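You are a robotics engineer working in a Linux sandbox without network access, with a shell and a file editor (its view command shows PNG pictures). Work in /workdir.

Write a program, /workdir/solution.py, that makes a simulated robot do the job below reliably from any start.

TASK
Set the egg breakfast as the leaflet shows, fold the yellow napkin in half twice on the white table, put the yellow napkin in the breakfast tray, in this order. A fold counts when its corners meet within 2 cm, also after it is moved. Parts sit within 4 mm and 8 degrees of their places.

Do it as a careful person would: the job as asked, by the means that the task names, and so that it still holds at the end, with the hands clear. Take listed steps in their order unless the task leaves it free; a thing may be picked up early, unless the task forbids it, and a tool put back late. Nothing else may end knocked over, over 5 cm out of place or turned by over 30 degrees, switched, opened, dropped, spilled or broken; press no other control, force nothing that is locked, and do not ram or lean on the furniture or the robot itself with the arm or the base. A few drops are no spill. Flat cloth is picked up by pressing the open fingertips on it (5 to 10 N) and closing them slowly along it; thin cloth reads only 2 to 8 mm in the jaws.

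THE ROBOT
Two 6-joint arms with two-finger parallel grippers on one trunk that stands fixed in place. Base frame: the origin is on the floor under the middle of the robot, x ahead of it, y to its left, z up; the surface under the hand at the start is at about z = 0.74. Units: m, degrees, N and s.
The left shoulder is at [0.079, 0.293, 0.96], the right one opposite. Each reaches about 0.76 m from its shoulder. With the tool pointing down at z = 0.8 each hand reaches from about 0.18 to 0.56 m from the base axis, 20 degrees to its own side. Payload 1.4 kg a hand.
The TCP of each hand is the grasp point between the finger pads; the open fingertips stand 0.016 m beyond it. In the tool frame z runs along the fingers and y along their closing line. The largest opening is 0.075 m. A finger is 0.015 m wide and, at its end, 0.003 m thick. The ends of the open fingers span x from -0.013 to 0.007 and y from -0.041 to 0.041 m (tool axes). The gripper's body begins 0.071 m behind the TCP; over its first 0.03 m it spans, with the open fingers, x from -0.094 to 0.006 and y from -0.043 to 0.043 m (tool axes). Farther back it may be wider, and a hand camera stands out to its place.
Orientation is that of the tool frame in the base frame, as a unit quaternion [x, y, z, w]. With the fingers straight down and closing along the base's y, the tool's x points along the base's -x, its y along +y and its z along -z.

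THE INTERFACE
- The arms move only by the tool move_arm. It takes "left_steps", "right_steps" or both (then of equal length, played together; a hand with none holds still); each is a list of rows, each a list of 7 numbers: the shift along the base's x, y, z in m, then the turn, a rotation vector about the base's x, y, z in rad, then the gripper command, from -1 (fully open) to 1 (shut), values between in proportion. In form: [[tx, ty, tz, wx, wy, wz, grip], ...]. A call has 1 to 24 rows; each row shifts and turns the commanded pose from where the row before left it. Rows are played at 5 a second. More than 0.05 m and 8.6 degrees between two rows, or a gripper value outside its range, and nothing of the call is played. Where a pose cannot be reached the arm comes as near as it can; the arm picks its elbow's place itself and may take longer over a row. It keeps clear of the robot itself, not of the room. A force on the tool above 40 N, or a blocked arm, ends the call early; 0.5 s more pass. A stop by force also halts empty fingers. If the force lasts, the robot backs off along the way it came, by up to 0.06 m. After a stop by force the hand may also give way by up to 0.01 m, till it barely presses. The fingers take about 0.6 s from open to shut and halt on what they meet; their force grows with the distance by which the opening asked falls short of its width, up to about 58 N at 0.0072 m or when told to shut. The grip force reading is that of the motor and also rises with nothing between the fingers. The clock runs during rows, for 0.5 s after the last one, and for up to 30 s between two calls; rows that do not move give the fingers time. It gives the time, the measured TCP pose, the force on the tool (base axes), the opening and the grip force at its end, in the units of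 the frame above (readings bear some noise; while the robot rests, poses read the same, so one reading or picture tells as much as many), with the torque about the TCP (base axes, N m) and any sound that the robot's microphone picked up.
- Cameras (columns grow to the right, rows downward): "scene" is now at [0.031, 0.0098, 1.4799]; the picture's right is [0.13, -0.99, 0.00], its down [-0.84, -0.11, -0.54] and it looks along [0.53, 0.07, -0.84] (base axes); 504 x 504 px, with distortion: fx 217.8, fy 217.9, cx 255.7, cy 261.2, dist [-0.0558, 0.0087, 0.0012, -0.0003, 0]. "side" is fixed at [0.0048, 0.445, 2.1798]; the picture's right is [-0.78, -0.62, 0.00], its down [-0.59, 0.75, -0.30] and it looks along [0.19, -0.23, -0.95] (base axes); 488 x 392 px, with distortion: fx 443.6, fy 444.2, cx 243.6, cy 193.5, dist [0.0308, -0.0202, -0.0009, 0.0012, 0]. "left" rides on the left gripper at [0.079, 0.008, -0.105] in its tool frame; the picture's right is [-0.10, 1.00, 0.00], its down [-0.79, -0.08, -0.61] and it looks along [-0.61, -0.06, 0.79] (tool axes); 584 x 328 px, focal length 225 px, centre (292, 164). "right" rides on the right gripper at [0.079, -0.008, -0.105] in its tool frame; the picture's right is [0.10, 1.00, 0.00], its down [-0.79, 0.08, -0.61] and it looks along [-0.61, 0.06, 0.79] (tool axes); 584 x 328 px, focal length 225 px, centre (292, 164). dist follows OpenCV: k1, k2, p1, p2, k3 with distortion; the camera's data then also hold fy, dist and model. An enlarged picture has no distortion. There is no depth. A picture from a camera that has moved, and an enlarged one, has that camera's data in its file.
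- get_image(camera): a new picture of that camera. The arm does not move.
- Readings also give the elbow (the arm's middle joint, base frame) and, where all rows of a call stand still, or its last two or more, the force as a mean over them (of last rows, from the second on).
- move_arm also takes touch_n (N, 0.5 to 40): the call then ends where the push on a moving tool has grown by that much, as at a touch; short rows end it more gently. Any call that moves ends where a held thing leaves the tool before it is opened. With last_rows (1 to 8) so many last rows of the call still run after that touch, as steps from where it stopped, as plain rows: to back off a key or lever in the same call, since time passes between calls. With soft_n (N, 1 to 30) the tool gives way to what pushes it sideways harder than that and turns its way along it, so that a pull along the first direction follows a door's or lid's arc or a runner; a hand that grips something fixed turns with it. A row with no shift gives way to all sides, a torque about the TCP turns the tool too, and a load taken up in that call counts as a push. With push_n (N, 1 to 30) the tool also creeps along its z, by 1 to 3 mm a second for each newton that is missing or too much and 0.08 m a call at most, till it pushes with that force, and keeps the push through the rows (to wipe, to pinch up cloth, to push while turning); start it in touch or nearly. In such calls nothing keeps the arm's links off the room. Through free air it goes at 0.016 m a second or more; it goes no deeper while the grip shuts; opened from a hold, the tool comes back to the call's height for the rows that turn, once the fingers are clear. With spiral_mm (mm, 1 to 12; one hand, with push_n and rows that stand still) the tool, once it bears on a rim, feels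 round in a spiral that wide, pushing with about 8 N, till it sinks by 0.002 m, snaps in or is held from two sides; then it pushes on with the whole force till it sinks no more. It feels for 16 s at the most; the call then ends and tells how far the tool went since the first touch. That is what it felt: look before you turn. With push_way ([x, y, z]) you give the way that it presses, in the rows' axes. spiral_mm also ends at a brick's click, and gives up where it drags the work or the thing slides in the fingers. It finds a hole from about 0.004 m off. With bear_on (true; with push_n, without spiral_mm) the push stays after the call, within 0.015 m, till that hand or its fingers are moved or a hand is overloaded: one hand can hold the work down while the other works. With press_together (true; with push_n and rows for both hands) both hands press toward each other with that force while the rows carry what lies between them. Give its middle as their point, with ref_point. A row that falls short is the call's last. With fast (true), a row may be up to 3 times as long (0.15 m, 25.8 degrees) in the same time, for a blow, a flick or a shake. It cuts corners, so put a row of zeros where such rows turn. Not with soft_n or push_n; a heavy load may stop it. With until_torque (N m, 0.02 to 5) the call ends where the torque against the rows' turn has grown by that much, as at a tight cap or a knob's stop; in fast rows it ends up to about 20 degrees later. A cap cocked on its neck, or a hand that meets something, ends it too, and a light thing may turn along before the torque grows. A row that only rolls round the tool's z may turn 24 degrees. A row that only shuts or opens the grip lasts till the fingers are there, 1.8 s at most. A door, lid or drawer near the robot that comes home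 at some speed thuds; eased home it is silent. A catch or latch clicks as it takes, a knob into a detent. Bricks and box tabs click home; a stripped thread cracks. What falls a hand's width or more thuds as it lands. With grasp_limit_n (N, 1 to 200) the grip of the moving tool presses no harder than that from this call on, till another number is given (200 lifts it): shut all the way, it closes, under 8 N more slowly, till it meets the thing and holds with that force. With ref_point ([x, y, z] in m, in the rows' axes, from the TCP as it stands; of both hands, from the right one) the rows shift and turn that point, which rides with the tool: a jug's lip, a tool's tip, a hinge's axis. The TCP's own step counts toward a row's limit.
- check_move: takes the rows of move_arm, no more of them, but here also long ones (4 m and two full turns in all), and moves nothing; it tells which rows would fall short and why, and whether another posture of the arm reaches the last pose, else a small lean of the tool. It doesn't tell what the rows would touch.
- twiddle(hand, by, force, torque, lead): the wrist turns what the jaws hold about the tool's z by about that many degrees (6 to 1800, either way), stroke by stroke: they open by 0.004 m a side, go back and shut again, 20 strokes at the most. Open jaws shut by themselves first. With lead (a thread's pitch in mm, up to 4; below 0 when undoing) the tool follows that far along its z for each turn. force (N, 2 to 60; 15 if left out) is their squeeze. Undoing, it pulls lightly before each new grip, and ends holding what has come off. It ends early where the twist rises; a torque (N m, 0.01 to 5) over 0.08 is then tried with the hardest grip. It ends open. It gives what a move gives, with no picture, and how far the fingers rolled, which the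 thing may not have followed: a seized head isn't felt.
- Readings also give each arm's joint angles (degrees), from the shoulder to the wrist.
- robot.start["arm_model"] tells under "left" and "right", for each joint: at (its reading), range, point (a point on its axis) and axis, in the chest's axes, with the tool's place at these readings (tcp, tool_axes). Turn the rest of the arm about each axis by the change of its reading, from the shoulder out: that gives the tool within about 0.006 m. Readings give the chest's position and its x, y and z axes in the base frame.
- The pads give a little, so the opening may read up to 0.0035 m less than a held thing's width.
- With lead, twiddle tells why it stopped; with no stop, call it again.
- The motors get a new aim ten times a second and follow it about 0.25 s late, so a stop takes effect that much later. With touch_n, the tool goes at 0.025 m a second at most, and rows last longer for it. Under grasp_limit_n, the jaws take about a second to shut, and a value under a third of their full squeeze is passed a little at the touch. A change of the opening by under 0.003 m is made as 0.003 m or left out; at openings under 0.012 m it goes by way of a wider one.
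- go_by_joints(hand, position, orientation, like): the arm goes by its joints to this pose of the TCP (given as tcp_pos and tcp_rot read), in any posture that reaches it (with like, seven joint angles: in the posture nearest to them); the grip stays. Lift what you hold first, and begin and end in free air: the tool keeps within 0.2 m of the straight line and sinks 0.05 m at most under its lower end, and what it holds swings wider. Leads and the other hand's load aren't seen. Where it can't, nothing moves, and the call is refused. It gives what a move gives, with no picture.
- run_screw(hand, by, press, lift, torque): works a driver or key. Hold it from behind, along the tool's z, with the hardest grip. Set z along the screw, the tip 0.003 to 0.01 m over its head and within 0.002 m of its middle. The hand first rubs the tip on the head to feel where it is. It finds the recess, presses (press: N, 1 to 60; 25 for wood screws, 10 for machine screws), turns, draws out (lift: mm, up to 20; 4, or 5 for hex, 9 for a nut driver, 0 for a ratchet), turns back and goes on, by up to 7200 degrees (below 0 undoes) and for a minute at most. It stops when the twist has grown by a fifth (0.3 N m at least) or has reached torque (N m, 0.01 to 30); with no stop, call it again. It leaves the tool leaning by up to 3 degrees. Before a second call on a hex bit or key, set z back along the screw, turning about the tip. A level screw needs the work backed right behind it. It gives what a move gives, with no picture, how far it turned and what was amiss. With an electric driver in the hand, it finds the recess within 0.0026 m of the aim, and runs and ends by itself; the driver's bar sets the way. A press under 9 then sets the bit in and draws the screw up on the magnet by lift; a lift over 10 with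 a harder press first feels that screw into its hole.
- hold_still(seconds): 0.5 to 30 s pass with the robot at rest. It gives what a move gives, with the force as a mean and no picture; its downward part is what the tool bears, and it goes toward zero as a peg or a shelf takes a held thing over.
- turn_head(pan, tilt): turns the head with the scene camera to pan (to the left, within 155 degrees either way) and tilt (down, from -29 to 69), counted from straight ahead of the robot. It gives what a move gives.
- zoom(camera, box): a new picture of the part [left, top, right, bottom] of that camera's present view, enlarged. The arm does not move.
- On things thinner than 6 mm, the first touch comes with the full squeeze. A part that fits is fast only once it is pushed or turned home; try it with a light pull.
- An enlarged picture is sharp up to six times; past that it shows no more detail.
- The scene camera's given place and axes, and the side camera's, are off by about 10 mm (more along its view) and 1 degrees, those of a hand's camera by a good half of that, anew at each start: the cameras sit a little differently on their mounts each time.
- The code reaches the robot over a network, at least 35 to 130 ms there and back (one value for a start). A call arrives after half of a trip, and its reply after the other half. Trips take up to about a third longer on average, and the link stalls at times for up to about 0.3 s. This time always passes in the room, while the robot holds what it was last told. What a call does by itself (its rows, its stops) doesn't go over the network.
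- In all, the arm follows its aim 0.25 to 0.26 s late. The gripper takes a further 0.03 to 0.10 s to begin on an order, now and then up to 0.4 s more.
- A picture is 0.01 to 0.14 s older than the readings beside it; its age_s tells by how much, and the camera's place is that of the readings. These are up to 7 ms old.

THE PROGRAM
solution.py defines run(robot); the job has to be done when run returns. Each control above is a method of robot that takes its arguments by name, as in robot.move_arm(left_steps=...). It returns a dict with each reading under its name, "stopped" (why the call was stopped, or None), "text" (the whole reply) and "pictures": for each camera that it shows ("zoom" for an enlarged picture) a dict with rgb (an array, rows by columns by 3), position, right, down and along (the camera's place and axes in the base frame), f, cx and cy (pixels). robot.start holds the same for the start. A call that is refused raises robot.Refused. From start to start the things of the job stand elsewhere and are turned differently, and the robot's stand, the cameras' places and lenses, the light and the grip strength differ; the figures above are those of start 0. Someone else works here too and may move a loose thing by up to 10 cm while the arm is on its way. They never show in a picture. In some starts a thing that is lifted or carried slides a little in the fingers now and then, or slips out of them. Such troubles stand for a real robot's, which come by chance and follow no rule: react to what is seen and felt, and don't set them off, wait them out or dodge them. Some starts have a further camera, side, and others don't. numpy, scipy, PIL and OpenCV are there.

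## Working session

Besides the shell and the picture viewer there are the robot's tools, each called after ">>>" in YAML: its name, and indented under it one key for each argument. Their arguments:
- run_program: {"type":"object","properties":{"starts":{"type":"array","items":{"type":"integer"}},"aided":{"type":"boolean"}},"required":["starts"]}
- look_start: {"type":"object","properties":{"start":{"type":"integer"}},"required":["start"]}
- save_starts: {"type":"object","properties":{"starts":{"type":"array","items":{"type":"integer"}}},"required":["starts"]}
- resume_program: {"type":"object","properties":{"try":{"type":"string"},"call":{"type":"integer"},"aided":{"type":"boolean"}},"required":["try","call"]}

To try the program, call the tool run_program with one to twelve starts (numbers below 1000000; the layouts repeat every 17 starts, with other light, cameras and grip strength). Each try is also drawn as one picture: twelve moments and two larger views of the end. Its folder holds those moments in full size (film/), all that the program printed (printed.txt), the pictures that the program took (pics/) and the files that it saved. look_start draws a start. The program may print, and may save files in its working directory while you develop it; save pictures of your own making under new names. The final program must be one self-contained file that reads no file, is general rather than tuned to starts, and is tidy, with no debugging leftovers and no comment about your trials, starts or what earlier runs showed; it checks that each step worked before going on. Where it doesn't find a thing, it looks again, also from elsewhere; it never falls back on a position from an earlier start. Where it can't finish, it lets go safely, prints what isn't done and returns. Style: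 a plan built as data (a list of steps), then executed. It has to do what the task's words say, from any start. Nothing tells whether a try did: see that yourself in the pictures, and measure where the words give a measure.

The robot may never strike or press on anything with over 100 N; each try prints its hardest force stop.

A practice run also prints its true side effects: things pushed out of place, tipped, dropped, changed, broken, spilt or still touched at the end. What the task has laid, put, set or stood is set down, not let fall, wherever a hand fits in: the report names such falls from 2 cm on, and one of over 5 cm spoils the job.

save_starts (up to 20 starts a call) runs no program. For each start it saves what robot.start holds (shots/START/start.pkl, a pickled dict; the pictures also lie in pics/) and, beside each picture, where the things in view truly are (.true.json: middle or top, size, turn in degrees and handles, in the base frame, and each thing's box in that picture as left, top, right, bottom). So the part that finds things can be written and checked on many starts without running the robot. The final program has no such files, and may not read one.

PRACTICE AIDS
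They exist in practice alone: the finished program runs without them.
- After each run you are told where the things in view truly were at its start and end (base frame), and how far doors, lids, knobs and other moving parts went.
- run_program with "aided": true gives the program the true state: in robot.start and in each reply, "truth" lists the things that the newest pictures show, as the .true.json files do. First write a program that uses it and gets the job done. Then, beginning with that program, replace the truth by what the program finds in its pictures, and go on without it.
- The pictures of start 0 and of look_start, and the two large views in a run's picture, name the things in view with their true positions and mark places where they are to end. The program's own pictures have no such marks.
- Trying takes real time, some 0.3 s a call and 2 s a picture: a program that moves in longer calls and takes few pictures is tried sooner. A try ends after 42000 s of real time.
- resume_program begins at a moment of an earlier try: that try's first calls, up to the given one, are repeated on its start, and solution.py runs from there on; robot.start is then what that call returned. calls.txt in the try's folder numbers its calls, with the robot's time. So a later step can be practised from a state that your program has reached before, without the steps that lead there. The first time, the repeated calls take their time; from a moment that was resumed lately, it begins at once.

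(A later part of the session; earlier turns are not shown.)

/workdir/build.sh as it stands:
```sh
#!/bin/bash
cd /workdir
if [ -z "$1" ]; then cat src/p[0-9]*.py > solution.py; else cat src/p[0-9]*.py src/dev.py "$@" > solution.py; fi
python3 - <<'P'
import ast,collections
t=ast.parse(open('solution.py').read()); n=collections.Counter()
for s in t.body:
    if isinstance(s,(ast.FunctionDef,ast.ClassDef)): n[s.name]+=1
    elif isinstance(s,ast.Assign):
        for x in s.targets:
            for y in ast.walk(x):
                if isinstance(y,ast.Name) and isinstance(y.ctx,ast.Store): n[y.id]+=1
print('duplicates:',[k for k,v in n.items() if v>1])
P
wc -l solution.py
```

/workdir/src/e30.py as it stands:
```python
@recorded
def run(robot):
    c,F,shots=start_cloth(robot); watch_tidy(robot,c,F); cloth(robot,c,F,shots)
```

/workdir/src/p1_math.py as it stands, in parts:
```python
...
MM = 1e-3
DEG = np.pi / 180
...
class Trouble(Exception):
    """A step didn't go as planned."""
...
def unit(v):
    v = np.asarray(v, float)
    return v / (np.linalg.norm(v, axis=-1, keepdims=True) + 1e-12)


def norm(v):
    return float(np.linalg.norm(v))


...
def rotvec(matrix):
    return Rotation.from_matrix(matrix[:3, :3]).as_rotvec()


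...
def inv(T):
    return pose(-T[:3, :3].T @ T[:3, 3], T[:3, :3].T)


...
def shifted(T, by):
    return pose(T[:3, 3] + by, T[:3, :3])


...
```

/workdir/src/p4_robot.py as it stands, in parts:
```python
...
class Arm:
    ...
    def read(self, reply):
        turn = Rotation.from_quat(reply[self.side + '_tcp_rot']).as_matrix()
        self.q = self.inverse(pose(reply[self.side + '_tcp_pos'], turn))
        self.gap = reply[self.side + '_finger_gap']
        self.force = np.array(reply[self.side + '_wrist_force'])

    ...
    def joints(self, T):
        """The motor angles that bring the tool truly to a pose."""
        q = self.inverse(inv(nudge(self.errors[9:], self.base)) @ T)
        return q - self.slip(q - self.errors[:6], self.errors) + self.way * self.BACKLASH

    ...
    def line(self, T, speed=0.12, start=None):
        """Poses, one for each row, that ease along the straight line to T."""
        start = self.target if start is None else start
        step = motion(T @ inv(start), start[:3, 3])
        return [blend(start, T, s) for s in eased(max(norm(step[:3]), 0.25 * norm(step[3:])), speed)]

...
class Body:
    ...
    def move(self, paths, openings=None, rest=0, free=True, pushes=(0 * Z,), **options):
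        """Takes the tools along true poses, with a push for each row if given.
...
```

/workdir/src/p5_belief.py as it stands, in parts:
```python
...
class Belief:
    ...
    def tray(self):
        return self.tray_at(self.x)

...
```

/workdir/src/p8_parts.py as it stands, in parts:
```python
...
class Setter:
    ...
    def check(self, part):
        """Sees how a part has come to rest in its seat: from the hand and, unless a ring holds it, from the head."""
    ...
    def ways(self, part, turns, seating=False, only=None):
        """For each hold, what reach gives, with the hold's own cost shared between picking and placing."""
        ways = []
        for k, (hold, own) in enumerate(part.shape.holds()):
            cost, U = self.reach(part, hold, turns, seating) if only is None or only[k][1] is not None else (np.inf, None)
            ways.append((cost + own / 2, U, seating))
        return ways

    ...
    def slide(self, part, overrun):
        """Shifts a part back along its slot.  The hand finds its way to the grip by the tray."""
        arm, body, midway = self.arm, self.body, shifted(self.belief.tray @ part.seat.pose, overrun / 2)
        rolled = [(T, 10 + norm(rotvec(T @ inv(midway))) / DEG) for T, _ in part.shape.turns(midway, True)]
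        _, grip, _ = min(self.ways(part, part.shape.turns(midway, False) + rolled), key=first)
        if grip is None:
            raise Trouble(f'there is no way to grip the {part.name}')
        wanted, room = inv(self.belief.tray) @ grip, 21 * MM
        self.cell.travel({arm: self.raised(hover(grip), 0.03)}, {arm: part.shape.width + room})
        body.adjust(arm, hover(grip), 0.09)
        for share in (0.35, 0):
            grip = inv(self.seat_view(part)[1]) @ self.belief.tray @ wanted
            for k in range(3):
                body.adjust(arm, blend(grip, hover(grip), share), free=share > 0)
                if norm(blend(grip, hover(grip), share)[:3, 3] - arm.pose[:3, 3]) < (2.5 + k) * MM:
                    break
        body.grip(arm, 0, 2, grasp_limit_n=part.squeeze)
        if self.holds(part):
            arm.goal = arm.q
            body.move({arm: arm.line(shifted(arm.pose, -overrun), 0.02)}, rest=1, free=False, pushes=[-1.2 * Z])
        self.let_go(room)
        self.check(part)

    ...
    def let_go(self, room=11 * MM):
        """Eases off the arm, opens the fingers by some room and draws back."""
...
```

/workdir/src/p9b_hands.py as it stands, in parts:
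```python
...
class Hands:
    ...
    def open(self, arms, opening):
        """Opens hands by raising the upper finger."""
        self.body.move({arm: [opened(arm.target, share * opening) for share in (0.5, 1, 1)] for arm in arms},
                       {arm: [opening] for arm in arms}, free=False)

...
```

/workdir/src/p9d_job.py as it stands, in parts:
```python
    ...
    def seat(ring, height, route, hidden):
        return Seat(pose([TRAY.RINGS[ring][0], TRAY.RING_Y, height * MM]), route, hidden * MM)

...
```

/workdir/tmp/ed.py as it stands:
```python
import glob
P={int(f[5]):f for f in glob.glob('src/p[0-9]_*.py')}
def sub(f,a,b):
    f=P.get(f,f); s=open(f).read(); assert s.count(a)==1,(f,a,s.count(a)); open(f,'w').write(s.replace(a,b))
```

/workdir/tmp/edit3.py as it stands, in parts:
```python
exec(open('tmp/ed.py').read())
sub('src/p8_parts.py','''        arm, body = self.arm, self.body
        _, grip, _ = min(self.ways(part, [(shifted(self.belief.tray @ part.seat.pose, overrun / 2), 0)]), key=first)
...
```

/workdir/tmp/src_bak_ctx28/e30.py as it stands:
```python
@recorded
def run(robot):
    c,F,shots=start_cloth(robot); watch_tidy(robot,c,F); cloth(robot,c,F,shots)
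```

```bash
cd /workdir && grep -n "class Spoon" -A62 src/p3_shapes.py | grep -n "def turns" -A14; grep -n "def turns" -A14 src/p3_shapes.py | head -60; sed -n 60,117p src/p4_robot.py; grep -n "def adjust" -A22 src/p4_robot.py; grep -n "def move" -A45 src/p4_robot.py; cat src/e33.py
```

```text
26:227-    def turns(self, T, loosely):
27-228-        """It is set down rolled about its handle, with one edge first, and then settles flat."""
28-229-        rolls, best, scale = ([14, 21, 27, 33, 39], 25, 4) if loosely else ([0, -12, 12], 0, 2)
29-230-        edge = -4 * MM * Y if loosely else self.waist
30-231-        return [(T @ nudge(np.r_[0, 0, 0, roll * DEG * X], edge), ((roll - best) / scale) ** 2) for roll in rolls]
31-232-
32-233-    def miss(self, T, goal):
33-234-        return apply(goal, self.waist) - apply(T, self.waist), rotvec(goal @ inv(T))
34-235-
35-236-    def distance(self, points):
36-237-        return np.minimum(outside(points, [self.END, -self.HALF[1], 0], [self.NECK, self.HALF[1], 2 * self.HALF[2]]),
37-238-                          outside(points, self.BOWL * X - self.BOWL_HALF, self.BOWL + self.BOWL_HALF))
38-239-
39-240-    def edges(self, eye, f):
40-241-        found = [self.rim[(self.rim[:, 0] > self.NECK + 5 * MM)]]
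103:    def turns(self, T, loosely):
104-        """The poses that are as good as T, or if it is put down loosely nearly so, each with a cost."""
105-        axis = T[:3, 2]
106-        R = rot(heading(axis) * Z) @ rot(np.arccos(np.clip(axis[2], -1, 1)) * Y)
107-        tips = self.tips() if loosely and axis[2] > 0.8 else [(pose(), 0)]
108-        return [(pose(T[:3, 3], R @ rot(spin * DEG * Z)) @ tip, cost) for tip, cost in tips for spin in range(0, 360, 12)]
109-
110-    def miss(self, T, goal):
111-        """The shift and the turn about the foot that take it from T to a pose as good as the goal."""
112-        return goal[:3, 3] - T[:3, 3], between(T[:3, 2], goal[:3, 2])
113-
114-    def distance(self, points):
115-        """Roughly how far the points lie outside the body."""
116-        z = points[..., 2]
117-        out = np.hypot(points[..., 0], points[..., 1]) - np.interp(z, self.h, self.r)
--
227:    def turns(self, T, loosely):
228-        """It is set down rolled about its handle, with one edge first, and then settles flat."""
229-        rolls, best, scale = ([14, 21, 27, 33, 39], 25, 4) if loosely else ([0, -12, 12], 0, 2)
230-        edge = -4 * MM * Y if loosely else self.waist
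231-        return [(T @ nudge(np.r_[0, 0, 0, roll * DEG * X], edge), ((roll - best) / scale) ** 2) for roll in rolls]
232-
233-    def miss(self, T, goal):
234-        return apply(goal, self.waist) - apply(T, self.waist), rotvec(goal @ inv(T))
235-
236-    def distance(self, points):
237-        return np.minimum(outside(points, [self.END, -self.HALF[1], 0], [self.NECK, self.HALF[1], 2 * self.HALF[2]]),
238-                          outside(points, self.BOWL * X - self.BOWL_HALF, self.BOWL + self.BOWL_HALF))
239-
240-    def edges(self, eye, f):
241-        found = [self.rim[(self.rim[:, 0] > self.NECK + 5 * MM)]]
                         [(self.FINGER + [0, opening / 2, 0, 0]) * [1, side, 1, 1] for side in (-1, 1)])
        return np.vstack([links, apply(T, hand[:, :3])]), np.r_[radii, hand[:, 3]]

    def guard(self, T):
        """How far the arm stays from the room that the robot keeps free round its deck, mast and shoulder."""
        centres, radii = self.spheres(self.forward(self.joints(T)), OPEN)
        radii[[13, 17]] += 10 * MM
        radii[-2 * len(self.FINGER):] += 12 * MM
        centres, radii = centres[9:], radii[9:]
        deck = outside(centres, [-1, -0.427, 0.788], [0.16, 0.427, 0.848])
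        mast = np.hypot(centres[:, 0] + 0.038, centres[:, 1]) - 0.02
        shoulder = np.linalg.norm(np.maximum(centres - self.base, [-1, -1, 0]), axis=1) - 0.056
        return float((np.min([deck, mast, shoulder], axis=0) - radii).min())

    def inverse(self, T):
        """The joint angles for a pose; beyond the arm's reach the elbow is under its limit."""
        wrist = apply(T, -self.HAND) - self.base
        swing = heading(wrist)
        M = rot(-swing * Z) @ T[:3, :3] @ self.FLANGE.T
        pitch = np.arctan2(-M[2, 0], M[0, 0])
        out = np.hypot(wrist[0], wrist[1]) - 0.02 - self.WRIST * np.cos(pitch)
        up = wrist[2] + self.WRIST * np.sin(pitch)
        fore = norm(self.FORE)
        cosine = (out ** 2 + up ** 2 - self.UPPER ** 2 - fore ** 2) / (2 * self.UPPER * fore)
        bend = np.arccos(max(cosine, -1)) if cosine < 1 else -np.sqrt(2 * cosine - 2)
        shoulder = np.arctan2(out, up) - np.arctan2(fore * np.sin(bend), self.UPPER + fore * np.cos(bend))
        elbow = bend + np.arctan2(self.FORE[2], self.FORE[0])
        return np.array([swing, shoulder, elbow, wrap(pitch + np.pi / 2 - shoulder - elbow),
                         np.arcsin(np.clip(M[1, 0], -1, 1)), np.arctan2(-M[1, 2], M[1, 1])])

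    def slip(self, q, errors):
        """How far the links stand from the motors' angles: by a fixed offset and by their weight."""
        upper, fore, hand = np.sin(q[1]), np.sin(q[1] + q[2] - 0.24), np.sin(q[1] + q[2] + q[3])
        return errors[:6] + np.r_[0, errors[6:9] * [upper + 0.6 * fore, fore + 0.4 * hand, hand], 0, 0]

    def true(self, q, errors):
        """Where the tool truly is at these motor angles, given the errors of the joints and the base."""
        return nudge(errors[9:], self.base) @ self.forward(q + self.slip(q, errors) - self.way * self.BACKLASH)

    @property
    def pose(self):
        return self.true(self.q, self.errors)

    @property
    def target(self):
        """The true pose that the tool was last sent to."""
        return self.true(self.goal, self.errors)

    def joints(self, T):
        """The motor angles that bring the tool truly to a pose."""
        q = self.inverse(inv(nudge(self.errors[9:], self.base)) @ T)
        return q - self.slip(q - self.errors[:6], self.errors) + self.way * self.BACKLASH

    def margin(self, T):
        """How far the joints stay from their limits at a pose; below zero it is out of reach."""
        q = self.joints(T)
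        return float(np.minimum(q - self.LOW, self.HIGH - q).min())

268:    def adjust(self, arm, T, speed=0.05, **options):
269-        """Takes a tool from where it has come to rest to a pose nearby."""
270-        arm.goal = arm.q
271-        return self.move({arm: arm.line(T, speed)}, rest=1, **options)
272-
273-    def grip(self, arm, opening, rows=1, **options):
274-        """Changes the opening evenly over so many rows."""
275-        openings = np.linspace(min(arm.opening, OPEN), opening, rows + 1)[1:]
276-        return self.play({arm: [arm.aim] * rows}, {arm: openings}, **options)
277-
278-    def picture(self, camera, box=None):
279-        """The camera's whole picture, or an enlarged part of it."""
280-        if box is None:
281-            return Picture(self.robot.get_image(camera=camera)['pictures'][camera])
282-        return Picture(self.robot.zoom(camera=camera, box=[int(round(v)) for v in box])['pictures']['zoom'])
283-
284-    def turn_head(self, pan, tilt):
285-        self.call('turn_head', pan=pan, tilt=tilt)
286-        self.lenses['scene'] = self.robot.get_image(camera='scene')['pictures']['scene']
235:    def move(self, paths, openings=None, rest=0, free=True, pushes=(0 * Z,), **options):
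236-        """Takes the tools along true poses, with a push for each row if given.
237-
238-        Only a move through free air teaches the joints' lags.
239-        """
240-        before = {arm: arm.q for arm in paths}
241-        for arm, path in paths.items():
242-            if arm.margin(path[-1]) < -1.5 * DEG:
243-                raise Trouble(f'the {arm.side} arm cannot reach there')
244-        aims = {arm: [arm.aim_at(T, pushes[min(k, len(pushes) - 1)]) for k, T in enumerate(path + path[-1:] * rest)]
245-                for arm, path in paths.items()}
246-        reply = self.play(aims, openings, **options)
247-        if reply['stopped'] and free:
248-            raise Trouble('a move was stopped: ' + str(reply['stopped']))
249-        if reply['left_over']:
250-            done = max(map(len, aims.values())) - reply['left_over']
251-            paths, openings = ({arm: beyond(rows, done) for arm, rows in plan.items()} for plan in (paths, openings or {}))
252-            return self.move(paths, openings, min(rest, reply['left_over'] - 1), free, beyond(pushes, done), **options)
253-        for arm in paths:
254-            if free:
255-                arm.learn(before[arm])
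256-        return reply
257-
258-    def settle(self, targets, within=0.6 * MM, tries=4):
259-        """Corrects the tools until they rest at their targets."""
260-        for _ in range(tries):
261-            off = {arm: T for arm, T in targets.items() if norm(arm.pose[:3, 3] - T[:3, 3]) > within}
262-            if not off:
263-                break
264-            for arm in off:
265-                arm.goal = arm.q
266-            self.move({arm: [T] for arm, T in off.items()}, rest=1)
267-
268-    def adjust(self, arm, T, speed=0.05, **options):
269-        """Takes a tool from where it has come to rest to a pose nearby."""
270-        arm.goal = arm.q
271-        return self.move({arm: arm.line(T, speed)}, rest=1, **options)
272-
273-    def grip(self, arm, opening, rows=1, **options):
274-        """Changes the opening evenly over so many rows."""
275-        openings = np.linspace(min(arm.opening, OPEN), opening, rows + 1)[1:]
276-        return self.play({arm: [arm.aim] * rows}, {arm: openings}, **options)
277-
278-    def picture(self, camera, box=None):
279-        """The camera's whole picture, or an enlarged part of it."""
280-        if box is None:
@recorded
def run(robot):
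    c=Cell(robot); S=Setter(c,breakfast()); L,R=c.body.arms; c.park(L,R); c.find_tray()
    for p in S.parts[:6]: p.pose=c.belief.tray@p.seat.pose; p.placed=p.sits=True
    part=S.parts[6]; S.set(part); robot.say('set',part.sits)
    for off in (7,-8):
        part.pose=c.belief.tray@part.seat.pose@pose([off*MM,0,0]); part.sits=False
        o=S.overrun(part); g=c.body.grip; lg=S.let_go; at=[]
        def grip(*a,**k): at.append(apply(inv(c.belief.tray),apply(R.pose,11.5*MM*Z))); at.append((inv(c.belief.tray)@R.pose)[:3,2]/10); return g(*a,**k)
        def let_go(*a): at.append(apply(inv(c.belief.tray),apply(R.pose,11.5*MM*Z))); return lg(*a)
        c.body.grip=grip; S.let_go=let_go
        S.attempt(part); robot.say('slide',off,mm(o),*map(mm,at),part.sits); c.body.grip=g; S.let_go=lg
```

```bash
cd /workdir && cat > tmp/e_slide.py <<'EOF'
exec(open('tmp/ed.py').read())
sub('src/p8_parts.py', '''        """Shifts a part back along its slot.  The hand finds its way to the grip by the tray."""
        arm, body, midway = self.arm, self.body, shifted(self.belief.tray @ part.seat.pose, overrun / 2)
        rolled = [(T, 10 + norm(rotvec(T @ inv(midway))) / DEG) for T, _ in part.shape.turns(midway, True)]
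        _, grip, _ = min(self.ways(part, part.shape.turns(midway, False) + rolled), key=first)
        if grip is None:
            raise Trouble(f'there is no way to grip the {part.name}')
        wanted, room''', '''        """Shifts a part back along its slot.  The hand finds its way to the grip by the tray, with the elbow well bent."""
        arm, body, midway = self.arm, self.body, shifted(self.belief.tray @ part.seat.pose, overrun / 2)
        turns = [(T, norm(rotvec(T @ inv(midway))) / (3 * DEG)) for T, _ in [(midway, 0)] + part.shape.turns(midway, True)]
        grips = [(cost + (max(0, 65 * DEG - arm.joints(U)[2]) / (5 * DEG)) ** 2, U)
                 for turn in turns for cost, U, _ in self.ways(part, [turn]) if U is not None]
        if not grips:
            raise Trouble(f'there is no way to grip the {part.name}')
        grip = min(grips, key=first)[1]
        wanted, room''')
sub('src/p8_parts.py', '''            arm.goal = arm.q
            body.move({arm: arm.line(shifted(arm.pose, -overrun), 0.02)}, rest=1, free=False, pushes=[-1.2 * Z])
        self.let_go(room)
        self.check(part)
''', '''            self.drag(-overrun)
        self.let_go(room)
        self.check(part)

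    def drag(self, shift):
        """Shifts the hand with a light push down, and makes up for what friction holds it back."""
        arm, way = self.arm, unit(shift)
        arm.goal, end = arm.q, shifted(arm.pose, shift)
        aim = end
        for _ in range(4):
            self.body.move({arm: arm.line(aim, 0.02)}, rest=1, free=False, pushes=[-1.2 * Z])
            lack = (end - arm.pose)[:3, 3] @ way
            if lack < 1.2 * MM:
                break
            aim = shifted(aim, 0.8 * lack * way)
''')
EOF
python3 tmp/e_slide.py && sed -i "s|at.append((inv(c.belief.tray)@R.pose)\[:3,2\]/10);|at.append((inv(c.belief.tray)@R.pose)[:3,2]/10); at.append(R.q[:3]/DEG*MM);|" src/e33.py && grep -n "def aim_at" -A14 src/p4_robot.py; for l in 5 2 9 10; do (N=300 timeout 170 python3 tmp/fakep.py src/e33.py $l > tmp/fk_$l.txt 2>&1 &) ; done; sleep 45; nproc; tail -n 4 tmp/fk_*.txt
```

```text
140:    def aim_at(self, T, push):
141-        """The pose to command: each joint is aimed past its goal by as much as it trails."""
142-        step = self.joints(T) - self.goal
143-        self.way = np.where(np.abs(step) > 0.04 * DEG, np.sign(step), self.way)
144-        self.goal = np.where(np.abs(step) > 0.04 * DEG, self.joints(T), self.goal)
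145-        return self.forward(self.goal + self.lag[:, 0] + self.way * self.lag[:, 1] + self.give(self.goal, push))
146-
147-    def give(self, q, push):
148-        """How far the joints give way when the fingertips exert a push."""
149-        if not push.any():
150-            return np.zeros(6)
151-        tips = np.array([apply(self.forward(q + step), TIP) for step in 1e-5 * np.eye(7, 6)])
152-        return (tips[:6] - tips[6]) / 1e-5 @ push / self.STIFFNESS
153-
154-    def learn(self, before):
2
==> tmp/fk_10.txt <==
10 [26 t=33 r=9] set True
[45 t=60 r=16] slide 7 [-0.4 -7.   0. ] [ 2.9 78.1 19.6] [-20.8  23.7 -94.9] [ 9.6 59.3 64.1] [-4.1 78.1 19.6] True
[62 t=80 r=22] slide -8 [ 0.4  8.  -0. ] [-3.  78.1 19.4] [  0.1  24.2 -97. ] [ 4.6 58.8 66.2] [ 5.1 78.1 19.4] True


==> tmp/fk_2.txt <==
2 [26 t=34 r=8] set True
[45 t=61 r=15] slide 7 [ 0.7 -7.   0. ] [ 2.5 77.9 19.8] [-40.7  22.1 -88.6] [12.9 61.1 61.2] [-4.5 77.9 19.8] True
[62 t=83 r=22] slide -8 [-0.8  8.  -0. ] [-3.1 78.  19.4] [ -0.   24.2 -97. ] [12.2 62.3 59.3] [ 5.  77.8 19. ] True


==> tmp/fk_5.txt <==
5 [28 t=40 r=9] set True
[46 t=64 r=16] slide 7 [ 0. -7.  0.] [ 2.7 78.1 19.6] [-20.8  23.7 -94.9] [22.6 55.1 72.4] [-4.3 78.1 19.6] True
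[65 t=92 r=22] slide -8 [-0.  8. -0.] [-5.  77.9 19.8] [-40.7  22.1 -88.6] [19.2 52.2 79. ] [ 3.  77.8 19.8] True


==> tmp/fk_9.txt <==
9 [28 t=40 r=9] set True
[47 t=67 r=16] slide 7 [-0.2 -7.   0. ] [ 2.5 77.9 19.8] [-40.7  22.1 -88.6] [15.8 61.7 60.4] [-4.5 77.9 19.8] True
[66 t=94 r=22] slide -8 [ 0.3  8.  -0. ] [-5.  77.9 19.8] [-40.7  22.1 -88.6] [16.6 62.3 59.3] [ 3.  77.9 19.8] True
```

```bash
cd /workdir && ./build.sh && cp solution.py tmp/final_048.py && python3 -c "
import solution; print(solution.run)" && (python3 -m pyflakes solution.py 2>/dev/null | head); grep -nE "truth|open\(|recorded|\.say\(" solution.py | head; diff <(cat tmp/final_044.py) solution.py | grep -c '^[<>]'; tail -n 45 solution.py; timeout 50 python3 tmp/fakec.py src/e30.py 6 | grep -E "==|J[0-9]|TROUBLE|ENDED|Error" | tail -n 12; ./build.sh; cmp solution.py tmp/final_048.py
```

```text
duplicates: []
2920 solution.py
<function run at 0x7f5765b06980>
2164:    def open(self, arms, opening):
2660:                self.hands.open(arms, 0.03)
2778:            self.hands.open([arm], 18 * MM)
65
            Part('wooden egg spoon', SPOON, 25, Seat(pose([0, 0.0788, 0.016]), SLOT))]


def plan(cell, setter, folder):
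    """The job's steps in their order.  Each checks its result; the job ends at a vital one that fails."""
    return [Step('find the tray', cell.find_tray, tries=2),
            *(Step(f'calibrate the {arm.side} arm', partial(cell.calibrate, arm), tries=2) for arm in cell.body.arms[::-1]),
            Step('get the napkin clear of the tray', folder.free, tries=2, vital=False),
            *(Step(f'set the {part.name}', partial(setter.set, part), vital=False) for part in setter.parts),
            Step('complete the breakfast', partial(setter.complete, 0.9), vital=False),
            Step("find the table's edge", folder.find_edges, tries=2),
            Step('fold the napkin once', folder.fold_once, tries=2),
            Step('fold the napkin again', folder.fold_again, tries=2),
            Step('put the napkin in the tray', folder.put_in_tray, tries=2),
            Step('have the napkin within the tray', folder.check_tray, vital=False),
            Step('have the breakfast still set', partial(setter.complete, 1.4), vital=False)]


def perform(step, let_go):
    """Carries a step out, and lets go safely after each try that fails.  Returns what has gone wrong, or None."""
    for _ in range(step.tries):
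        try:
            step.action()
            return None
        except Exception as error:
            problem = error
        with suppress(Exception):
            let_go()
    return problem


def execute(steps, let_go):
    for k, step in enumerate(steps):
        problem = perform(step, let_go)
        if problem:
            print(f'Failed to {step.name}: {problem}.')
            if step.vital:
                print('Not done: ' + '; '.join(step.name for step in steps[k:]) + '.')
                return


def run(robot):
    cell = Cell(robot)
    setter, folder = Setter(cell, breakfast()), Folder(cell)
    execute(plan(cell, setter, folder), folder.let_go)
== 6 29 s
duplicates: []
2920 solution.py
```

>>> run_program:
  starts: [380,381,382,383,384,385,386,387,388,389]
  aided: false

```text
start 380: the program ran to its end; ended at 660 s after 351 calls; force stops 0; side effects: none; picture: runs/048_start380/film.png
truly, at the start (base frame, m): breakfast tray middle [0.467, -0.162, 0.751], turned -89.0 degrees; egg cup middle [0.482, -0.537, 0.761], turned -26.0 degrees; brown boiled egg middle [0.508, -0.444, 0.776], turned -90.0 degrees; egg cup middle [0.407, -0.39, 0.765], turned 98.0 degrees; white boiled egg middle [0.407, -0.529, 0.768], turned 108.0 degrees; salt shaker middle [0.583, -0.376, 0.772], turned -90.0 degrees; pepper shaker middle [0.583, -0.444, 0.772], turned -90.0 degrees; wooden egg spoon middle [0.353, -0.41, 0.756], turned -90.0 degrees; yellow napkin middle [0.442, 0.173, 0.742], its own corners [[0.633, 0.011, 0.74], [0.608, 0.363, 0.74], [0.25, 0.334, 0.74], [0.274, -0.014, 0.74]], 100% lying open; white table top [0.596, -0.34, 0.74], turned 90.0 degrees; breakfast tray top [0.409, -0.162, 0.746], turned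 -89.0 degrees; egg cup tray middle [0.458, -0.41, 0.748], turned -90.0 degrees
truly, at the end (base frame, m): breakfast tray middle [0.462, -0.163, 0.751], turned -89.0 degrees; egg cup middle [0.595, -0.078, 0.767], turned 17.0 degrees; brown boiled egg middle [0.595, -0.078, 0.8], turned -49.0 degrees; egg cup middle [0.597, -0.246, 0.767], turned 111.0 degrees; white boiled egg middle [0.597, -0.246, 0.801], turned 145.0 degrees; salt shaker middle [0.594, -0.135, 0.774], turned -40.0 degrees; pepper shaker middle [0.595, -0.19, 0.774], turned -31.0 degrees; wooden egg spoon middle [0.541, -0.163, 0.759], turned -89.0 degrees; yellow napkin middle [0.407, -0.172, 0.753], its own corners [[0.326, -0.097, 0.746], [0.333, -0.096, 0.75], [0.325, -0.095, 0.749], [0.326, -0.097, 0.747]], 24% lying open; white table top [0.596, -0.34, 0.74], turned 90.0 degrees; breakfast tray top [0.404, -0.164, 0.746], turned -89.0 degrees; egg cup tray middle [0.458, -0.41, 0.748], turned -90.0 degrees

start 381: the program ran to its end; ended at 678 s after 374 calls; force stops 0; side effects: none; picture: runs/048_start381/film.png
truly, at the start (base frame, m): breakfast tray middle [0.455, -0.119, 0.751], turned -85.0 degrees; egg cup middle [0.497, -0.467, 0.761], turned 11.0 degrees; brown boiled egg middle [0.508, -0.394, 0.776], turned -90.0 degrees; egg cup middle [0.425, -0.366, 0.765], turned 97.0 degrees; white boiled egg middle [0.508, -0.326, 0.776], turned -90.0 degrees; salt shaker middle [0.583, -0.326, 0.772], turned -90.0 degrees; pepper shaker middle [0.583, -0.394, 0.772], turned -90.0 degrees; wooden egg spoon middle [0.353, -0.361, 0.756], turned -90.0 degrees; yellow napkin middle [0.462, 0.224, 0.742], its own corners [[0.63, 0.038, 0.74], [0.651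, 0.391, 0.74], [0.292, 0.408, 0.74], [0.271, 0.06, 0.74]], 100% lying open; white table top [0.596, -0.29, 0.74], turned 90.0 degrees; breakfast tray top [0.398, -0.124, 0.746], turned -85.0 degrees; egg cup tray middle [0.458, -0.36, 0.748], turned -90.0 degrees
truly, at the end (base frame, m): breakfast tray middle [0.452, -0.12, 0.751], turned -85.0 degrees; egg cup middle [0.578, -0.025, 0.767], turned 50.0 degrees; brown boiled egg middle [0.578, -0.025, 0.801], turned -48.0 degrees; egg cup middle [0.593, -0.192, 0.767], turned 101.0 degrees; white boiled egg middle [0.592, -0.192, 0.801], turned -47.0 degrees; salt shaker middle [0.582, -0.082, 0.774], turned -39.0 degrees; pepper shaker middle [0.587, -0.136, 0.774], turned -19.0 degrees; wooden egg spoon middle [0.529, -0.115, 0.759], turned -85.0 degrees; yellow napkin middle [0.395, -0.134, 0.761], its own corners [[0.313, -0.068, 0.746], [0.327, -0.056, 0.751], [0.332, -0.054, 0.747], [0.318, -0.053, 0.746]], 20% lying open; white table top [0.596, -0.29, 0.74], turned 90.0 degrees; breakfast tray top [0.394, -0.125, 0.746], turned -85.0 degrees

start 382: the program ran to its end; ended at 799 s after 432 calls; force stops 0; side effects: none; picture: runs/048_start382/film.png
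truly, at the start (base frame, m): breakfast tray middle [0.491, -0.028, 0.751], turned -93.0 degrees; egg cup middle [0.416, -0.246, 0.765], turned -81.0 degrees; brown boiled egg middle [0.512, -0.378, 0.763], turned 29.0 degrees; egg cup middle [0.426, -0.313, 0.765], turned -81.0 degrees; white boiled egg middle [0.49, -0.234, 0.776], turned -81.0 degrees; salt shaker middle [0.564, -0.223, 0.772], turned -81.0 degrees; pepper shaker middle [0.574, -0.29, 0.772], turned -81.0 degrees; wooden egg spoon middle [0.342, -0.292, 0.756], turned -81.0 degrees; yellow napkin middle [0.48, 0.325, 0.742], its own corners [[0.667, 0.157, 0.74], [0.651, 0.511, 0.74], [0.292, 0.491, 0.74], [0.307, 0.142, 0.74]], 100% lying open; white table top [0.596, -0.19, 0.74], turned 90.0 degrees; breakfast tray top [0.434, -0.024, 0.746], turned -93.0 degrees; egg cup tray middle [0.445, -0.276, 0.748], turned -81.0 degrees
truly, at the end (base frame, m): breakfast tray middle [0.483, -0.032, 0.751], turned -94.0 degrees; egg cup middle [0.623, 0.042, 0.767], turned -53.0 degrees; brown boiled egg middle [0.623, 0.042, 0.801], turned -175.0 degrees; egg cup middle [0.61, -0.125, 0.767], turned -64.0 degrees; white boiled egg middle [0.61, -0.125, 0.801], turned -74.0 degrees; salt shaker middle [0.618, -0.015, 0.774], turned -59.0 degrees; pepper shaker middle [0.614, -0.069, 0.774], turned -30.0 degrees; wooden egg spoon middle [0.561, -0.038, 0.759], turned -94.0 degrees; yellow napkin middle [0.414, -0.023, 0.752], its own corners [[0.346, 0.044, 0.746], [0.34, 0.057, 0.753], [0.337, 0.059, 0.753], [0.339, 0.053, 0.748]], 23% lying open; white table top [0.596, -0.19, 0.74], turned 90.0 degrees; breakfast tray top [0.425, -0.027, 0.746], turned -94.0 degrees

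start 383: the program ran to its end; ended at 628 s after 356 calls; force stops 0; side effects: none; picture: runs/048_start383/film.png
truly, at the start (base frame, m): breakfast tray middle [0.526, -0.123, 0.751], turned -92.0 degrees; egg cup middle [0.513, -0.317, 0.765], turned -172.0 degrees; brown boiled egg middle [0.451, -0.481, 0.768], turned -64.0 degrees; egg cup middle [0.496, -0.393, 0.765], turned -89.0 degrees; white boiled egg middle [0.549, -0.484, 0.768], turned -4.0 degrees; salt shaker middle [0.645, -0.323, 0.772], turned -89.0 degrees; pepper shaker middle [0.646, -0.391, 0.772], turned -89.0 degrees; wooden egg spoon middle [0.416, -0.36, 0.756], turned -89.0 degrees; yellow napkin middle [0.529, 0.217, 0.742], its own corners [[0.695, 0.029, 0.74], [0.72, 0.382, 0.74], [0.361, 0.403, 0.74], [0.336, 0.055, 0.74]], 100% lying open; white table top [0.646, -0.29, 0.74], turned 90.0 degrees; breakfast tray top [0.469, -0.121, 0.746], turned -92.0 degrees; egg cup tray middle [0.521, -0.359, 0.748], turned -89.0 degrees
truly, at the end (base frame, m): breakfast tray middle [0.513, -0.127, 0.751], turned -93.0 degrees; egg cup middle [0.643, -0.218, 0.767], turned -159.0 degrees; brown boiled egg middle [0.65, -0.05, 0.801], turned -14.0 degrees; egg cup middle [0.65, -0.05, 0.767], turned -53.0 degrees; white boiled egg middle [0.643, -0.218, 0.8], turned 22.0 degrees; salt shaker middle [0.648, -0.107, 0.774], turned -53.0 degrees; pepper shaker middle [0.645, -0.16, 0.774], turned -28.0 degrees; wooden egg spoon middle [0.592, -0.132, 0.759], turned -93.0 degrees; yellow napkin middle [0.462, -0.132, 0.752], its own corners [[0.386, -0.048, 0.746], [0.391, -0.045, 0.748], [0.387, -0.05, 0.747], [0.381, -0.059, 0.746]], 24% lying open; white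 table top [0.646, -0.29, 0.74], turned 90.0 degrees; breakfast tray top [0.455, -0.124, 0.746], turned -93.0 degrees

start 384: the program ran to its end; ended at 620 s after 330 calls; force stops 0; side effects: none; picture: runs/048_start384/film.png
truly, at the start (base frame, m): breakfast tray middle [0.525, -0.217, 0.751], turned -93.0 degrees; egg cup middle [0.482, -0.416, 0.765], turned -89.0 degrees; brown boiled egg middle [0.56, -0.587, 0.768], turned 35.0 degrees; egg cup middle [0.452, -0.602, 0.761], turned 121.0 degrees; white boiled egg middle [0.512, -0.475, 0.772], turned -4.0 degrees; salt shaker middle [0.632, -0.412, 0.772], turned -89.0 degrees; pepper shaker middle [0.634, -0.48, 0.772], turned -89.0 degrees; wooden egg spoon middle [0.403, -0.453, 0.756], turned -89.0 degrees; yellow napkin middle [0.523, 0.123, 0.742], its own corners [[0.702, -0.053, 0.74], [0.703, 0.3, 0.74], [0.343, 0.298, 0.74], [0.341, -0.052, 0.74]], 100% lying open; white table top [0.646, -0.39, 0.74], turned 90.0 degrees; breakfast tray top [0.467, -0.214, 0.746], turned -93.0 degrees; egg cup tray middle [0.508, -0.45, 0.748], turned -89.0 degrees
truly, at the end (base frame, m): breakfast tray middle [0.521, -0.218, 0.751], turned -93.0 degrees; egg cup middle [0.652, -0.308, 0.767], turned -72.0 degrees; brown boiled egg middle [0.659, -0.141, 0.801], turned 80.0 degrees; egg cup middle [0.66, -0.141, 0.767], turned 178.0 degrees; white boiled egg middle [0.652, -0.308, 0.8], turned 17.0 degrees; salt shaker middle [0.656, -0.197, 0.774], turned -44.0 degrees; pepper shaker middle [0.653, -0.251, 0.774], turned -25.0 degrees; wooden egg spoon middle [0.6, -0.22, 0.759], turned -94.0 degrees; yellow napkin middle [0.462, -0.217, 0.755], its own corners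 [[0.387, -0.141, 0.746], [0.4, -0.133, 0.747], [0.389, -0.132, 0.747], [0.399, -0.131, 0.746]], 23% lying open; white table top [0.646, -0.39, 0.74], turned 90.0 degrees; breakfast tray top [0.464, -0.215, 0.746], turned -93.0 degrees

start 385: the program ran to its end; ended at 658 s after 343 calls; force stops 0; side effects: none; picture: runs/048_start385/film.png
truly, at the start (base frame, m): breakfast tray middle [0.406, -0.057, 0.751], turned -89.0 degrees; egg cup middle [0.394, -0.274, 0.765], turned 153.0 degrees; brown boiled egg middle [0.356, -0.457, 0.768], turned 4.0 degrees; egg cup middle [0.39, -0.349, 0.765], turned -87.0 degrees; white boiled egg middle [0.427, -0.465, 0.768], turned 31.0 degrees; salt shaker middle [0.536, -0.274, 0.772], turned -87.0 degrees; pepper shaker middle [0.54, -0.342, 0.772], turned -87.0 degrees; wooden egg spoon middle [0.308, -0.32, 0.756], turned -87.0 degrees; yellow napkin middle [0.393, 0.259, 0.742], its own corners [[0.582, 0.094, 0.74], [0.562, 0.447, 0.74], [0.203, 0.422, 0.74], [0.223, 0.074, 0.74]], 100% lying open; white table top [0.546, -0.24, 0.74], turned 90.0 degrees; breakfast tray top [0.349, -0.058, 0.746], turned -89.0 degrees; egg cup tray middle [0.413, -0.314, 0.748], turned -87.0 degrees
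truly, at the end (base frame, m): breakfast tray middle [0.394, -0.062, 0.751], turned -90.0 degrees; egg cup middle [0.528, 0.021, 0.767], turned 170.0 degrees; brown boiled egg middle [0.528, 0.021, 0.801], turned 68.0 degrees; egg cup middle [0.527, -0.147, 0.767], turned -78.0 degrees; white boiled egg middle [0.527, -0.147, 0.8], turned 80.0 degrees; salt shaker middle [0.527, -0.036, 0.774], turned -39.0 degrees; pepper shaker middle [0.527, -0.09, 0.774], turned -21.0 degrees; wooden egg spoon middle [0.473, -0.063, 0.759], turned -90.0 degrees; yellow napkin middle [0.327, -0.053, 0.754], its own corners [[0.247, 0.01, 0.746], [0.251, 0.015, 0.751], [0.25, 0.014, 0.747], [0.252, 0.018, 0.746]], 21% lying open; white table top [0.546, -0.24, 0.74], turned 90.0 degrees; breakfast tray top [0.336, -0.062, 0.746], turned -90.0 degrees

start 386: the program ran to its end; ended at 681 s after 373 calls; force stops 0; side effects: none; picture: runs/048_start386/film.png
truly, at the start (base frame, m): breakfast tray middle [0.461, -0.113, 0.751], turned -94.0 degrees; egg cup middle [0.422, -0.314, 0.765], turned 1.0 degrees; brown boiled egg middle [0.509, -0.395, 0.776], turned -91.0 degrees; egg cup middle [0.437, -0.496, 0.761], turned 83.0 degrees; white boiled egg middle [0.441, -0.387, 0.772], turned 91.0 degrees; salt shaker middle [0.585, -0.328, 0.772], turned -91.0 degrees; pepper shaker middle [0.584, -0.396, 0.772], turned -91.0 degrees; wooden egg spoon middle [0.355, -0.359, 0.756], turned -91.0 degrees; yellow napkin middle [0.441, 0.207, 0.742], its own corners [[0.632, 0.044, 0.74], [0.607, 0.397, 0.74], [0.249, 0.368, 0.74], [0.273, 0.019, 0.74]], 100% lying open; white table top [0.596, -0.29, 0.74], turned 90.0 degrees; breakfast tray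 top [0.404, -0.11, 0.746], turned -94.0 degrees; egg cup tray middle [0.46, -0.36, 0.748], turned -91.0 degrees
truly, at the end (base frame, m): breakfast tray middle [0.457, -0.115, 0.751], turned -94.0 degrees; egg cup middle [0.586, -0.207, 0.767], turned 9.0 degrees; brown boiled egg middle [0.597, -0.04, 0.801], turned -59.0 degrees; egg cup middle [0.597, -0.04, 0.767], turned 129.0 degrees; white boiled egg middle [0.586, -0.207, 0.801], turned 115.0 degrees; salt shaker middle [0.592, -0.097, 0.774], turned -47.0 degrees; pepper shaker middle [0.589, -0.151, 0.774], turned -35.0 degrees; wooden egg spoon middle [0.536, -0.121, 0.759], turned -93.0 degrees; yellow napkin middle [0.414, -0.112, 0.756], its own corners [[0.34, -0.033, 0.746], [0.345, -0.042, 0.751], [0.353, -0.035, 0.748], [0.344, -0.037, 0.747]], 23% lying open; white table top [0.596, -0.29, 0.74], turned 90.0 degrees; breakfast tray top [0.4, -0.111, 0.746], turned -94.0 degrees

start 387: the program ran to its end; ended at 665 s after 341 calls; force stops 0; side effects: none; picture: runs/048_start387/film.png
truly, at the start (base frame, m): breakfast tray middle [0.41, -0.108, 0.751], turned 92.0 degrees; egg cup middle [0.356, -0.319, 0.765], turned -115.0 degrees; brown boiled egg middle [0.384, -0.514, 0.768], turned 157.0 degrees; egg cup middle [0.456, -0.465, 0.761], turned 6.0 degrees; white boiled egg middle [0.454, -0.322, 0.776], turned -92.0 degrees; salt shaker middle [0.529, -0.324, 0.772], turned -92.0 degrees; pepper shaker middle [0.527, -0.392, 0.772], turned -92.0 degrees; wooden egg spoon middle [0.298, -0.351, 0.756], turned -92.0 degrees; yellow napkin middle [0.421, 0.199, 0.742], its own corners [[0.6, 0.023, 0.74], [0.601, 0.376, 0.74], [0.24, 0.373, 0.74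], [0.24, 0.024, 0.74]], 100% lying open; white table top [0.546, -0.29, 0.74], turned 90.0 degrees; breakfast tray top [0.467, -0.106, 0.746], turned 92.0 degrees; egg cup tray middle [0.403, -0.354, 0.748], turned -92.0 degrees
truly, at the end (base frame, m): breakfast tray middle [0.408, -0.11, 0.751], turned 92.0 degrees; egg cup middle [0.27, -0.031, 0.767], turned -56.0 degrees; brown boiled egg middle [0.277, -0.199, 0.8], turned -125.0 degrees; egg cup middle [0.277, -0.199, 0.767], turned 98.0 degrees; white boiled egg middle [0.27, -0.031, 0.801], turned -24.0 degrees; salt shaker middle [0.275, -0.143, 0.774], turned -24.0 degrees; pepper shaker middle [0.273, -0.089, 0.774], turned -24.0 degrees; wooden egg spoon middle [0.33, -0.112, 0.759], turned 92.0 degrees; yellow napkin middle [0.466, -0.11, 0.757], its own corners [[0.39, -0.031, 0.746], [0.395, -0.038, 0.748], [0.389, -0.031, 0.747], [0.392, -0.038, 0.747]], 21% lying open; white table top [0.546, -0.29, 0.74], turned 90.0 degrees; breakfast tray top [0.465, -0.107, 0.746], turned 92.0 degrees; egg cup tray middle [0.403, -0.354, 0.748], turned -92.0 degrees

start 388: the program ran to its end; ended at 702 s after 371 calls; force stops 0; side effects: none; picture: runs/048_start388/film.png
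truly, at the start (base frame, m): breakfast tray middle [0.477, -0.071, 0.751], turned 92.0 degrees; egg cup middle [0.405, -0.352, 0.765], turned 90.0 degrees; brown boiled egg middle [0.398, -0.307, 0.765], turned 53.0 degrees; egg cup middle [0.5, -0.441, 0.761], turned 12.0 degrees; white boiled egg middle [0.428, -0.456, 0.768], turned -26.0 degrees; salt shaker middle [0.583, -0.276, 0.772], turned -90.0 degrees; pepper shaker middle [0.583, -0.344, 0.772], turned -90.0 degrees; wooden egg spoon middle [0.353, -0.311, 0.756], turned -90.0 degrees; yellow napkin middle [0.471, 0.249, 0.742], its own corners [[0.65, 0.073, 0.74], [0.651, 0.426, 0.74], [0.29, 0.423, 0.74], [0.29, 0.074, 0.74]], 100% lying open; white table top [0.596, -0.24, 0.74], turned 90.0 degrees; breakfast tray top [0.535, -0.069, 0.746], turned 92.0 degrees; egg cup tray middle [0.458, -0.31, 0.748], turned -90.0 degrees
truly, at the end (base frame, m): breakfast tray middle [0.476, -0.066, 0.751], turned 92.0 degrees; egg cup middle [0.339, 0.013, 0.767], turned 178.0 degrees; brown boiled egg middle [0.344, -0.155, 0.8], turned 32.0 degrees; egg cup middle [0.344, -0.154, 0.767], turned 54.0 degrees; white boiled egg middle [0.339, 0.014, 0.8], turned 42.0 degrees; salt shaker middle [0.342, -0.098, 0.774], turned -41.0 degrees; pepper shaker middle [0.34, -0.044, 0.774], turned -34.0 degrees; wooden egg spoon middle [0.398, -0.07, 0.759], turned 92.0 degrees; yellow napkin middle [0.546, -0.078, 0.755], its own corners [[0.455, -0.031, 0.746], [0.469, -0.021, 0.748], [0.458, -0.016, 0.747], [0.452, -0.018, 0.747]], 22% lying open; white table top [0.596, -0.24, 0.74], turned 90.0 degrees; breakfast tray top [0.533, -0.063, 0.746], turned 92.0 degrees

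start 389: the program ran to its end; ended at 632 s after 335 calls; force stops 0; side effects: none; picture: runs/048_start389/film.png
truly, at the start (base frame, m): breakfast tray middle [0.404, -0.137, 0.751], turned -93.0 degrees; egg cup middle [0.366, -0.323, 0.765], turned -89.0 degrees; brown boiled egg middle [0.453, -0.458, 0.768], turned -81.0 degrees; egg cup middle [0.364, -0.451, 0.761], turned -74.0 degrees; white boiled egg middle [0.441, -0.322, 0.776], turned -89.0 degrees; salt shaker middle [0.516, -0.32, 0.772], turned -89.0 degrees; pepper shaker middle [0.517, -0.388, 0.772], turned -89.0 degrees; wooden egg spoon middle [0.286, -0.358, 0.756], turned -89.0 degrees; yellow napkin middle [0.408, 0.222, 0.742], its own corners [[0.581, 0.04, 0.74], [0.593, 0.393, 0.74], [0.234, 0.402, 0.74], [0.221, 0.053, 0.74]], 100% lying open; white table top [0.546, -0.29, 0.74], turned 90.0 degrees; breakfast tray top [0.347, -0.134, 0.746], turned -93.0 degrees; egg cup tray middle [0.391, -0.356, 0.748], turned -89.0 degrees
truly, at the end (base frame, m): breakfast tray middle [0.401, -0.138, 0.751], turned -93.0 degrees; egg cup middle [0.531, -0.228, 0.767], turned -70.0 degrees; brown boiled egg middle [0.539, -0.061, 0.801], turned -39.0 degrees; egg cup middle [0.538, -0.061, 0.767], turned -29.0 degrees; white boiled egg middle [0.531, -0.228, 0.801], turned -74.0 degrees; salt shaker middle [0.535, -0.118, 0.774], turned -41.0 degrees; pepper shaker middle [0.533, -0.172, 0.774], turned -32.0 degrees; wooden egg spoon middle [0.479, -0.142, 0.759], turned -93.0 degrees; yellow napkin middle [0.337, -0.126, 0.753], its own corners [[0.266, -0.049, 0.746], [0.271, -0.051, 0.758], [0.251, -0.059, 0.757], [0.261, -0.053, 0.751]], 22% lying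 open; white table top [0.546, -0.29, 0.74], turned 90.0 degrees; breakfast tray top [0.344, -0.135, 0.746], turned -93.0 degrees; egg cup tray middle [0.391, -0.356, 0.748], turned -89.0 degrees
```

```bash
cd /workdir && cmp solution.py tmp/final_048.py && echo same; head -c 1500 tmp/res/044.txt; echo; cat tmp/judge.py; for s in 380 381 382 383 384 385 386 387 388 389; do echo "-- $s: $(cat runs/048_start$s/printed.txt | head -c 400)"; done; ls runs/048_start381
```

```text
same
368 tray .402 -.058 -89 | .536 .027 .538 -.140 | .536 .027 .538 -.140 | .535 -.030 .536 -.084 | .482 -.057 -89 | .339 -.059 | [[0.261, 0.014, 0.746], [0.263, 0.013, 0.752], [0.257, 0.007, 0.749], [0.261, 0.013, 0.748]]
369 tray .455 -.116 -94 | .583 -.210 .594 -.042 | .594 -.043 .582 -.210 | .590 -.099 .586 -.154 | .533 -.121 -94 | .399 -.117 | [[0.329, -0.029, 0.746], [0.334, -0.034, 0.749], [0.328, -0.031, 0.749], [0.33, -0.029, 0.748]]
370 tray .408 -.110 92 | .278 -.199 .271 -.032 | .278 -.199 .271 -.032 | .275 -.143 .273 -.090 | .329 -.115 92 | .467 -.104 | [[0.39, -0.03, 0.746], [0.399, -0.036, 0.757], [0.39, -0.04, 0.747], [0.39, -0.034, 0.746]]
371 tray .475 -.065 92 | .339 .014 .345 -.154 | .345 -.154 .339 .014 | .342 -.098 .340 -.044 | .398 -.067 92 | .550 -.090 | [[0.459, -0.031, 0.746], [0.467, -0.045, 0.748], [0.461, -0.031, 0.747], [0.461, -0.026, 0.746]]
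372 tray .401 -.138 -93 | .538 -.061 .531 -.228 | .539 -.061 .531 -.228 | .536 -.118 .533 -.172 | .480 -.143 -92 | .343 -.132 | [[0.268, -0.055, 0.748], [0.27, -0.065, 0.748], [0.271, -0.065, 0.748], [0.266, -0.063, 0.747]]
373 tray .492 -.242 -92 | .628 -.164 .622 -.331 | .629 -.164 .622 -.331 | .626 -.220 .624 -.275 | .569 -.243 -92 | .441 -.246 | [[0.374, -0.165, 0.746], [0.369, -0.169, 0.748], [0.367, -0.163, 0.748], [0.376, -0.163, 0.746]]
374 tray .444 -.028 -98 | .565 -.129 .588 .036 | .589 .036 .565 -.129 | .580 -.020 .573 -.073 | .523 -.038 -98 | .384 -.018 | [[0.319, 0.068, 0.746], [0.326, 0.064, 0.75
import sys,json,numpy as np
np.set_printoptions(precision=0,suppress=True,linewidth=200)
A=[]
for run in sys.argv[1:]:
  for l in open(f'tmp/res/{run}.txt'):
    p=l.split('|'); h=p[0].split(); s=h[0]; t=np.array(h[2:4],float); a=np.radians(float(h[4])); R=np.array([[np.cos(a),-np.sin(a)],[np.sin(a),np.cos(a)]])
    loc=lambda v:(np.array(v,float).reshape(-1,2)-t)@R*1e3
    K=np.array(json.loads(p[6]))*1e3; D=np.linalg.norm(K[:,None]-K,axis=2); i,j=np.unravel_index(D.argmax(),D.shape)
    rel=(K-K[0])[[3,2,1]]; rel=np.c_[-rel[:,1],rel[:,0],rel[:,2]]; A.append(rel)
    print(s,'cups',*loc(p[1].split()),'eggs',*loc(p[2].split()),'shak',*loc(p[3].split()),'spoon',*loc(p[4].split()[:2]),float(p[4].split()[2])-float(h[4]),'nap',*loc(p[5].split()),'| max %.1f K%d-K%d'%(D.max(),i,j),'K3,K2,K1:',*rel)
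A=np.array(A); print('mean',*A.mean(0),'median',*np.median(A,0),'sd',*A.std(0))
-- 380: 
-- 381: 
-- 382: 
-- 383: 
-- 384: 
-- 385: 
-- 386: 
-- 387: 
-- 388: 
-- 389: 
calls.txt
film
film.png
pics
printed.txt
solution.py
```

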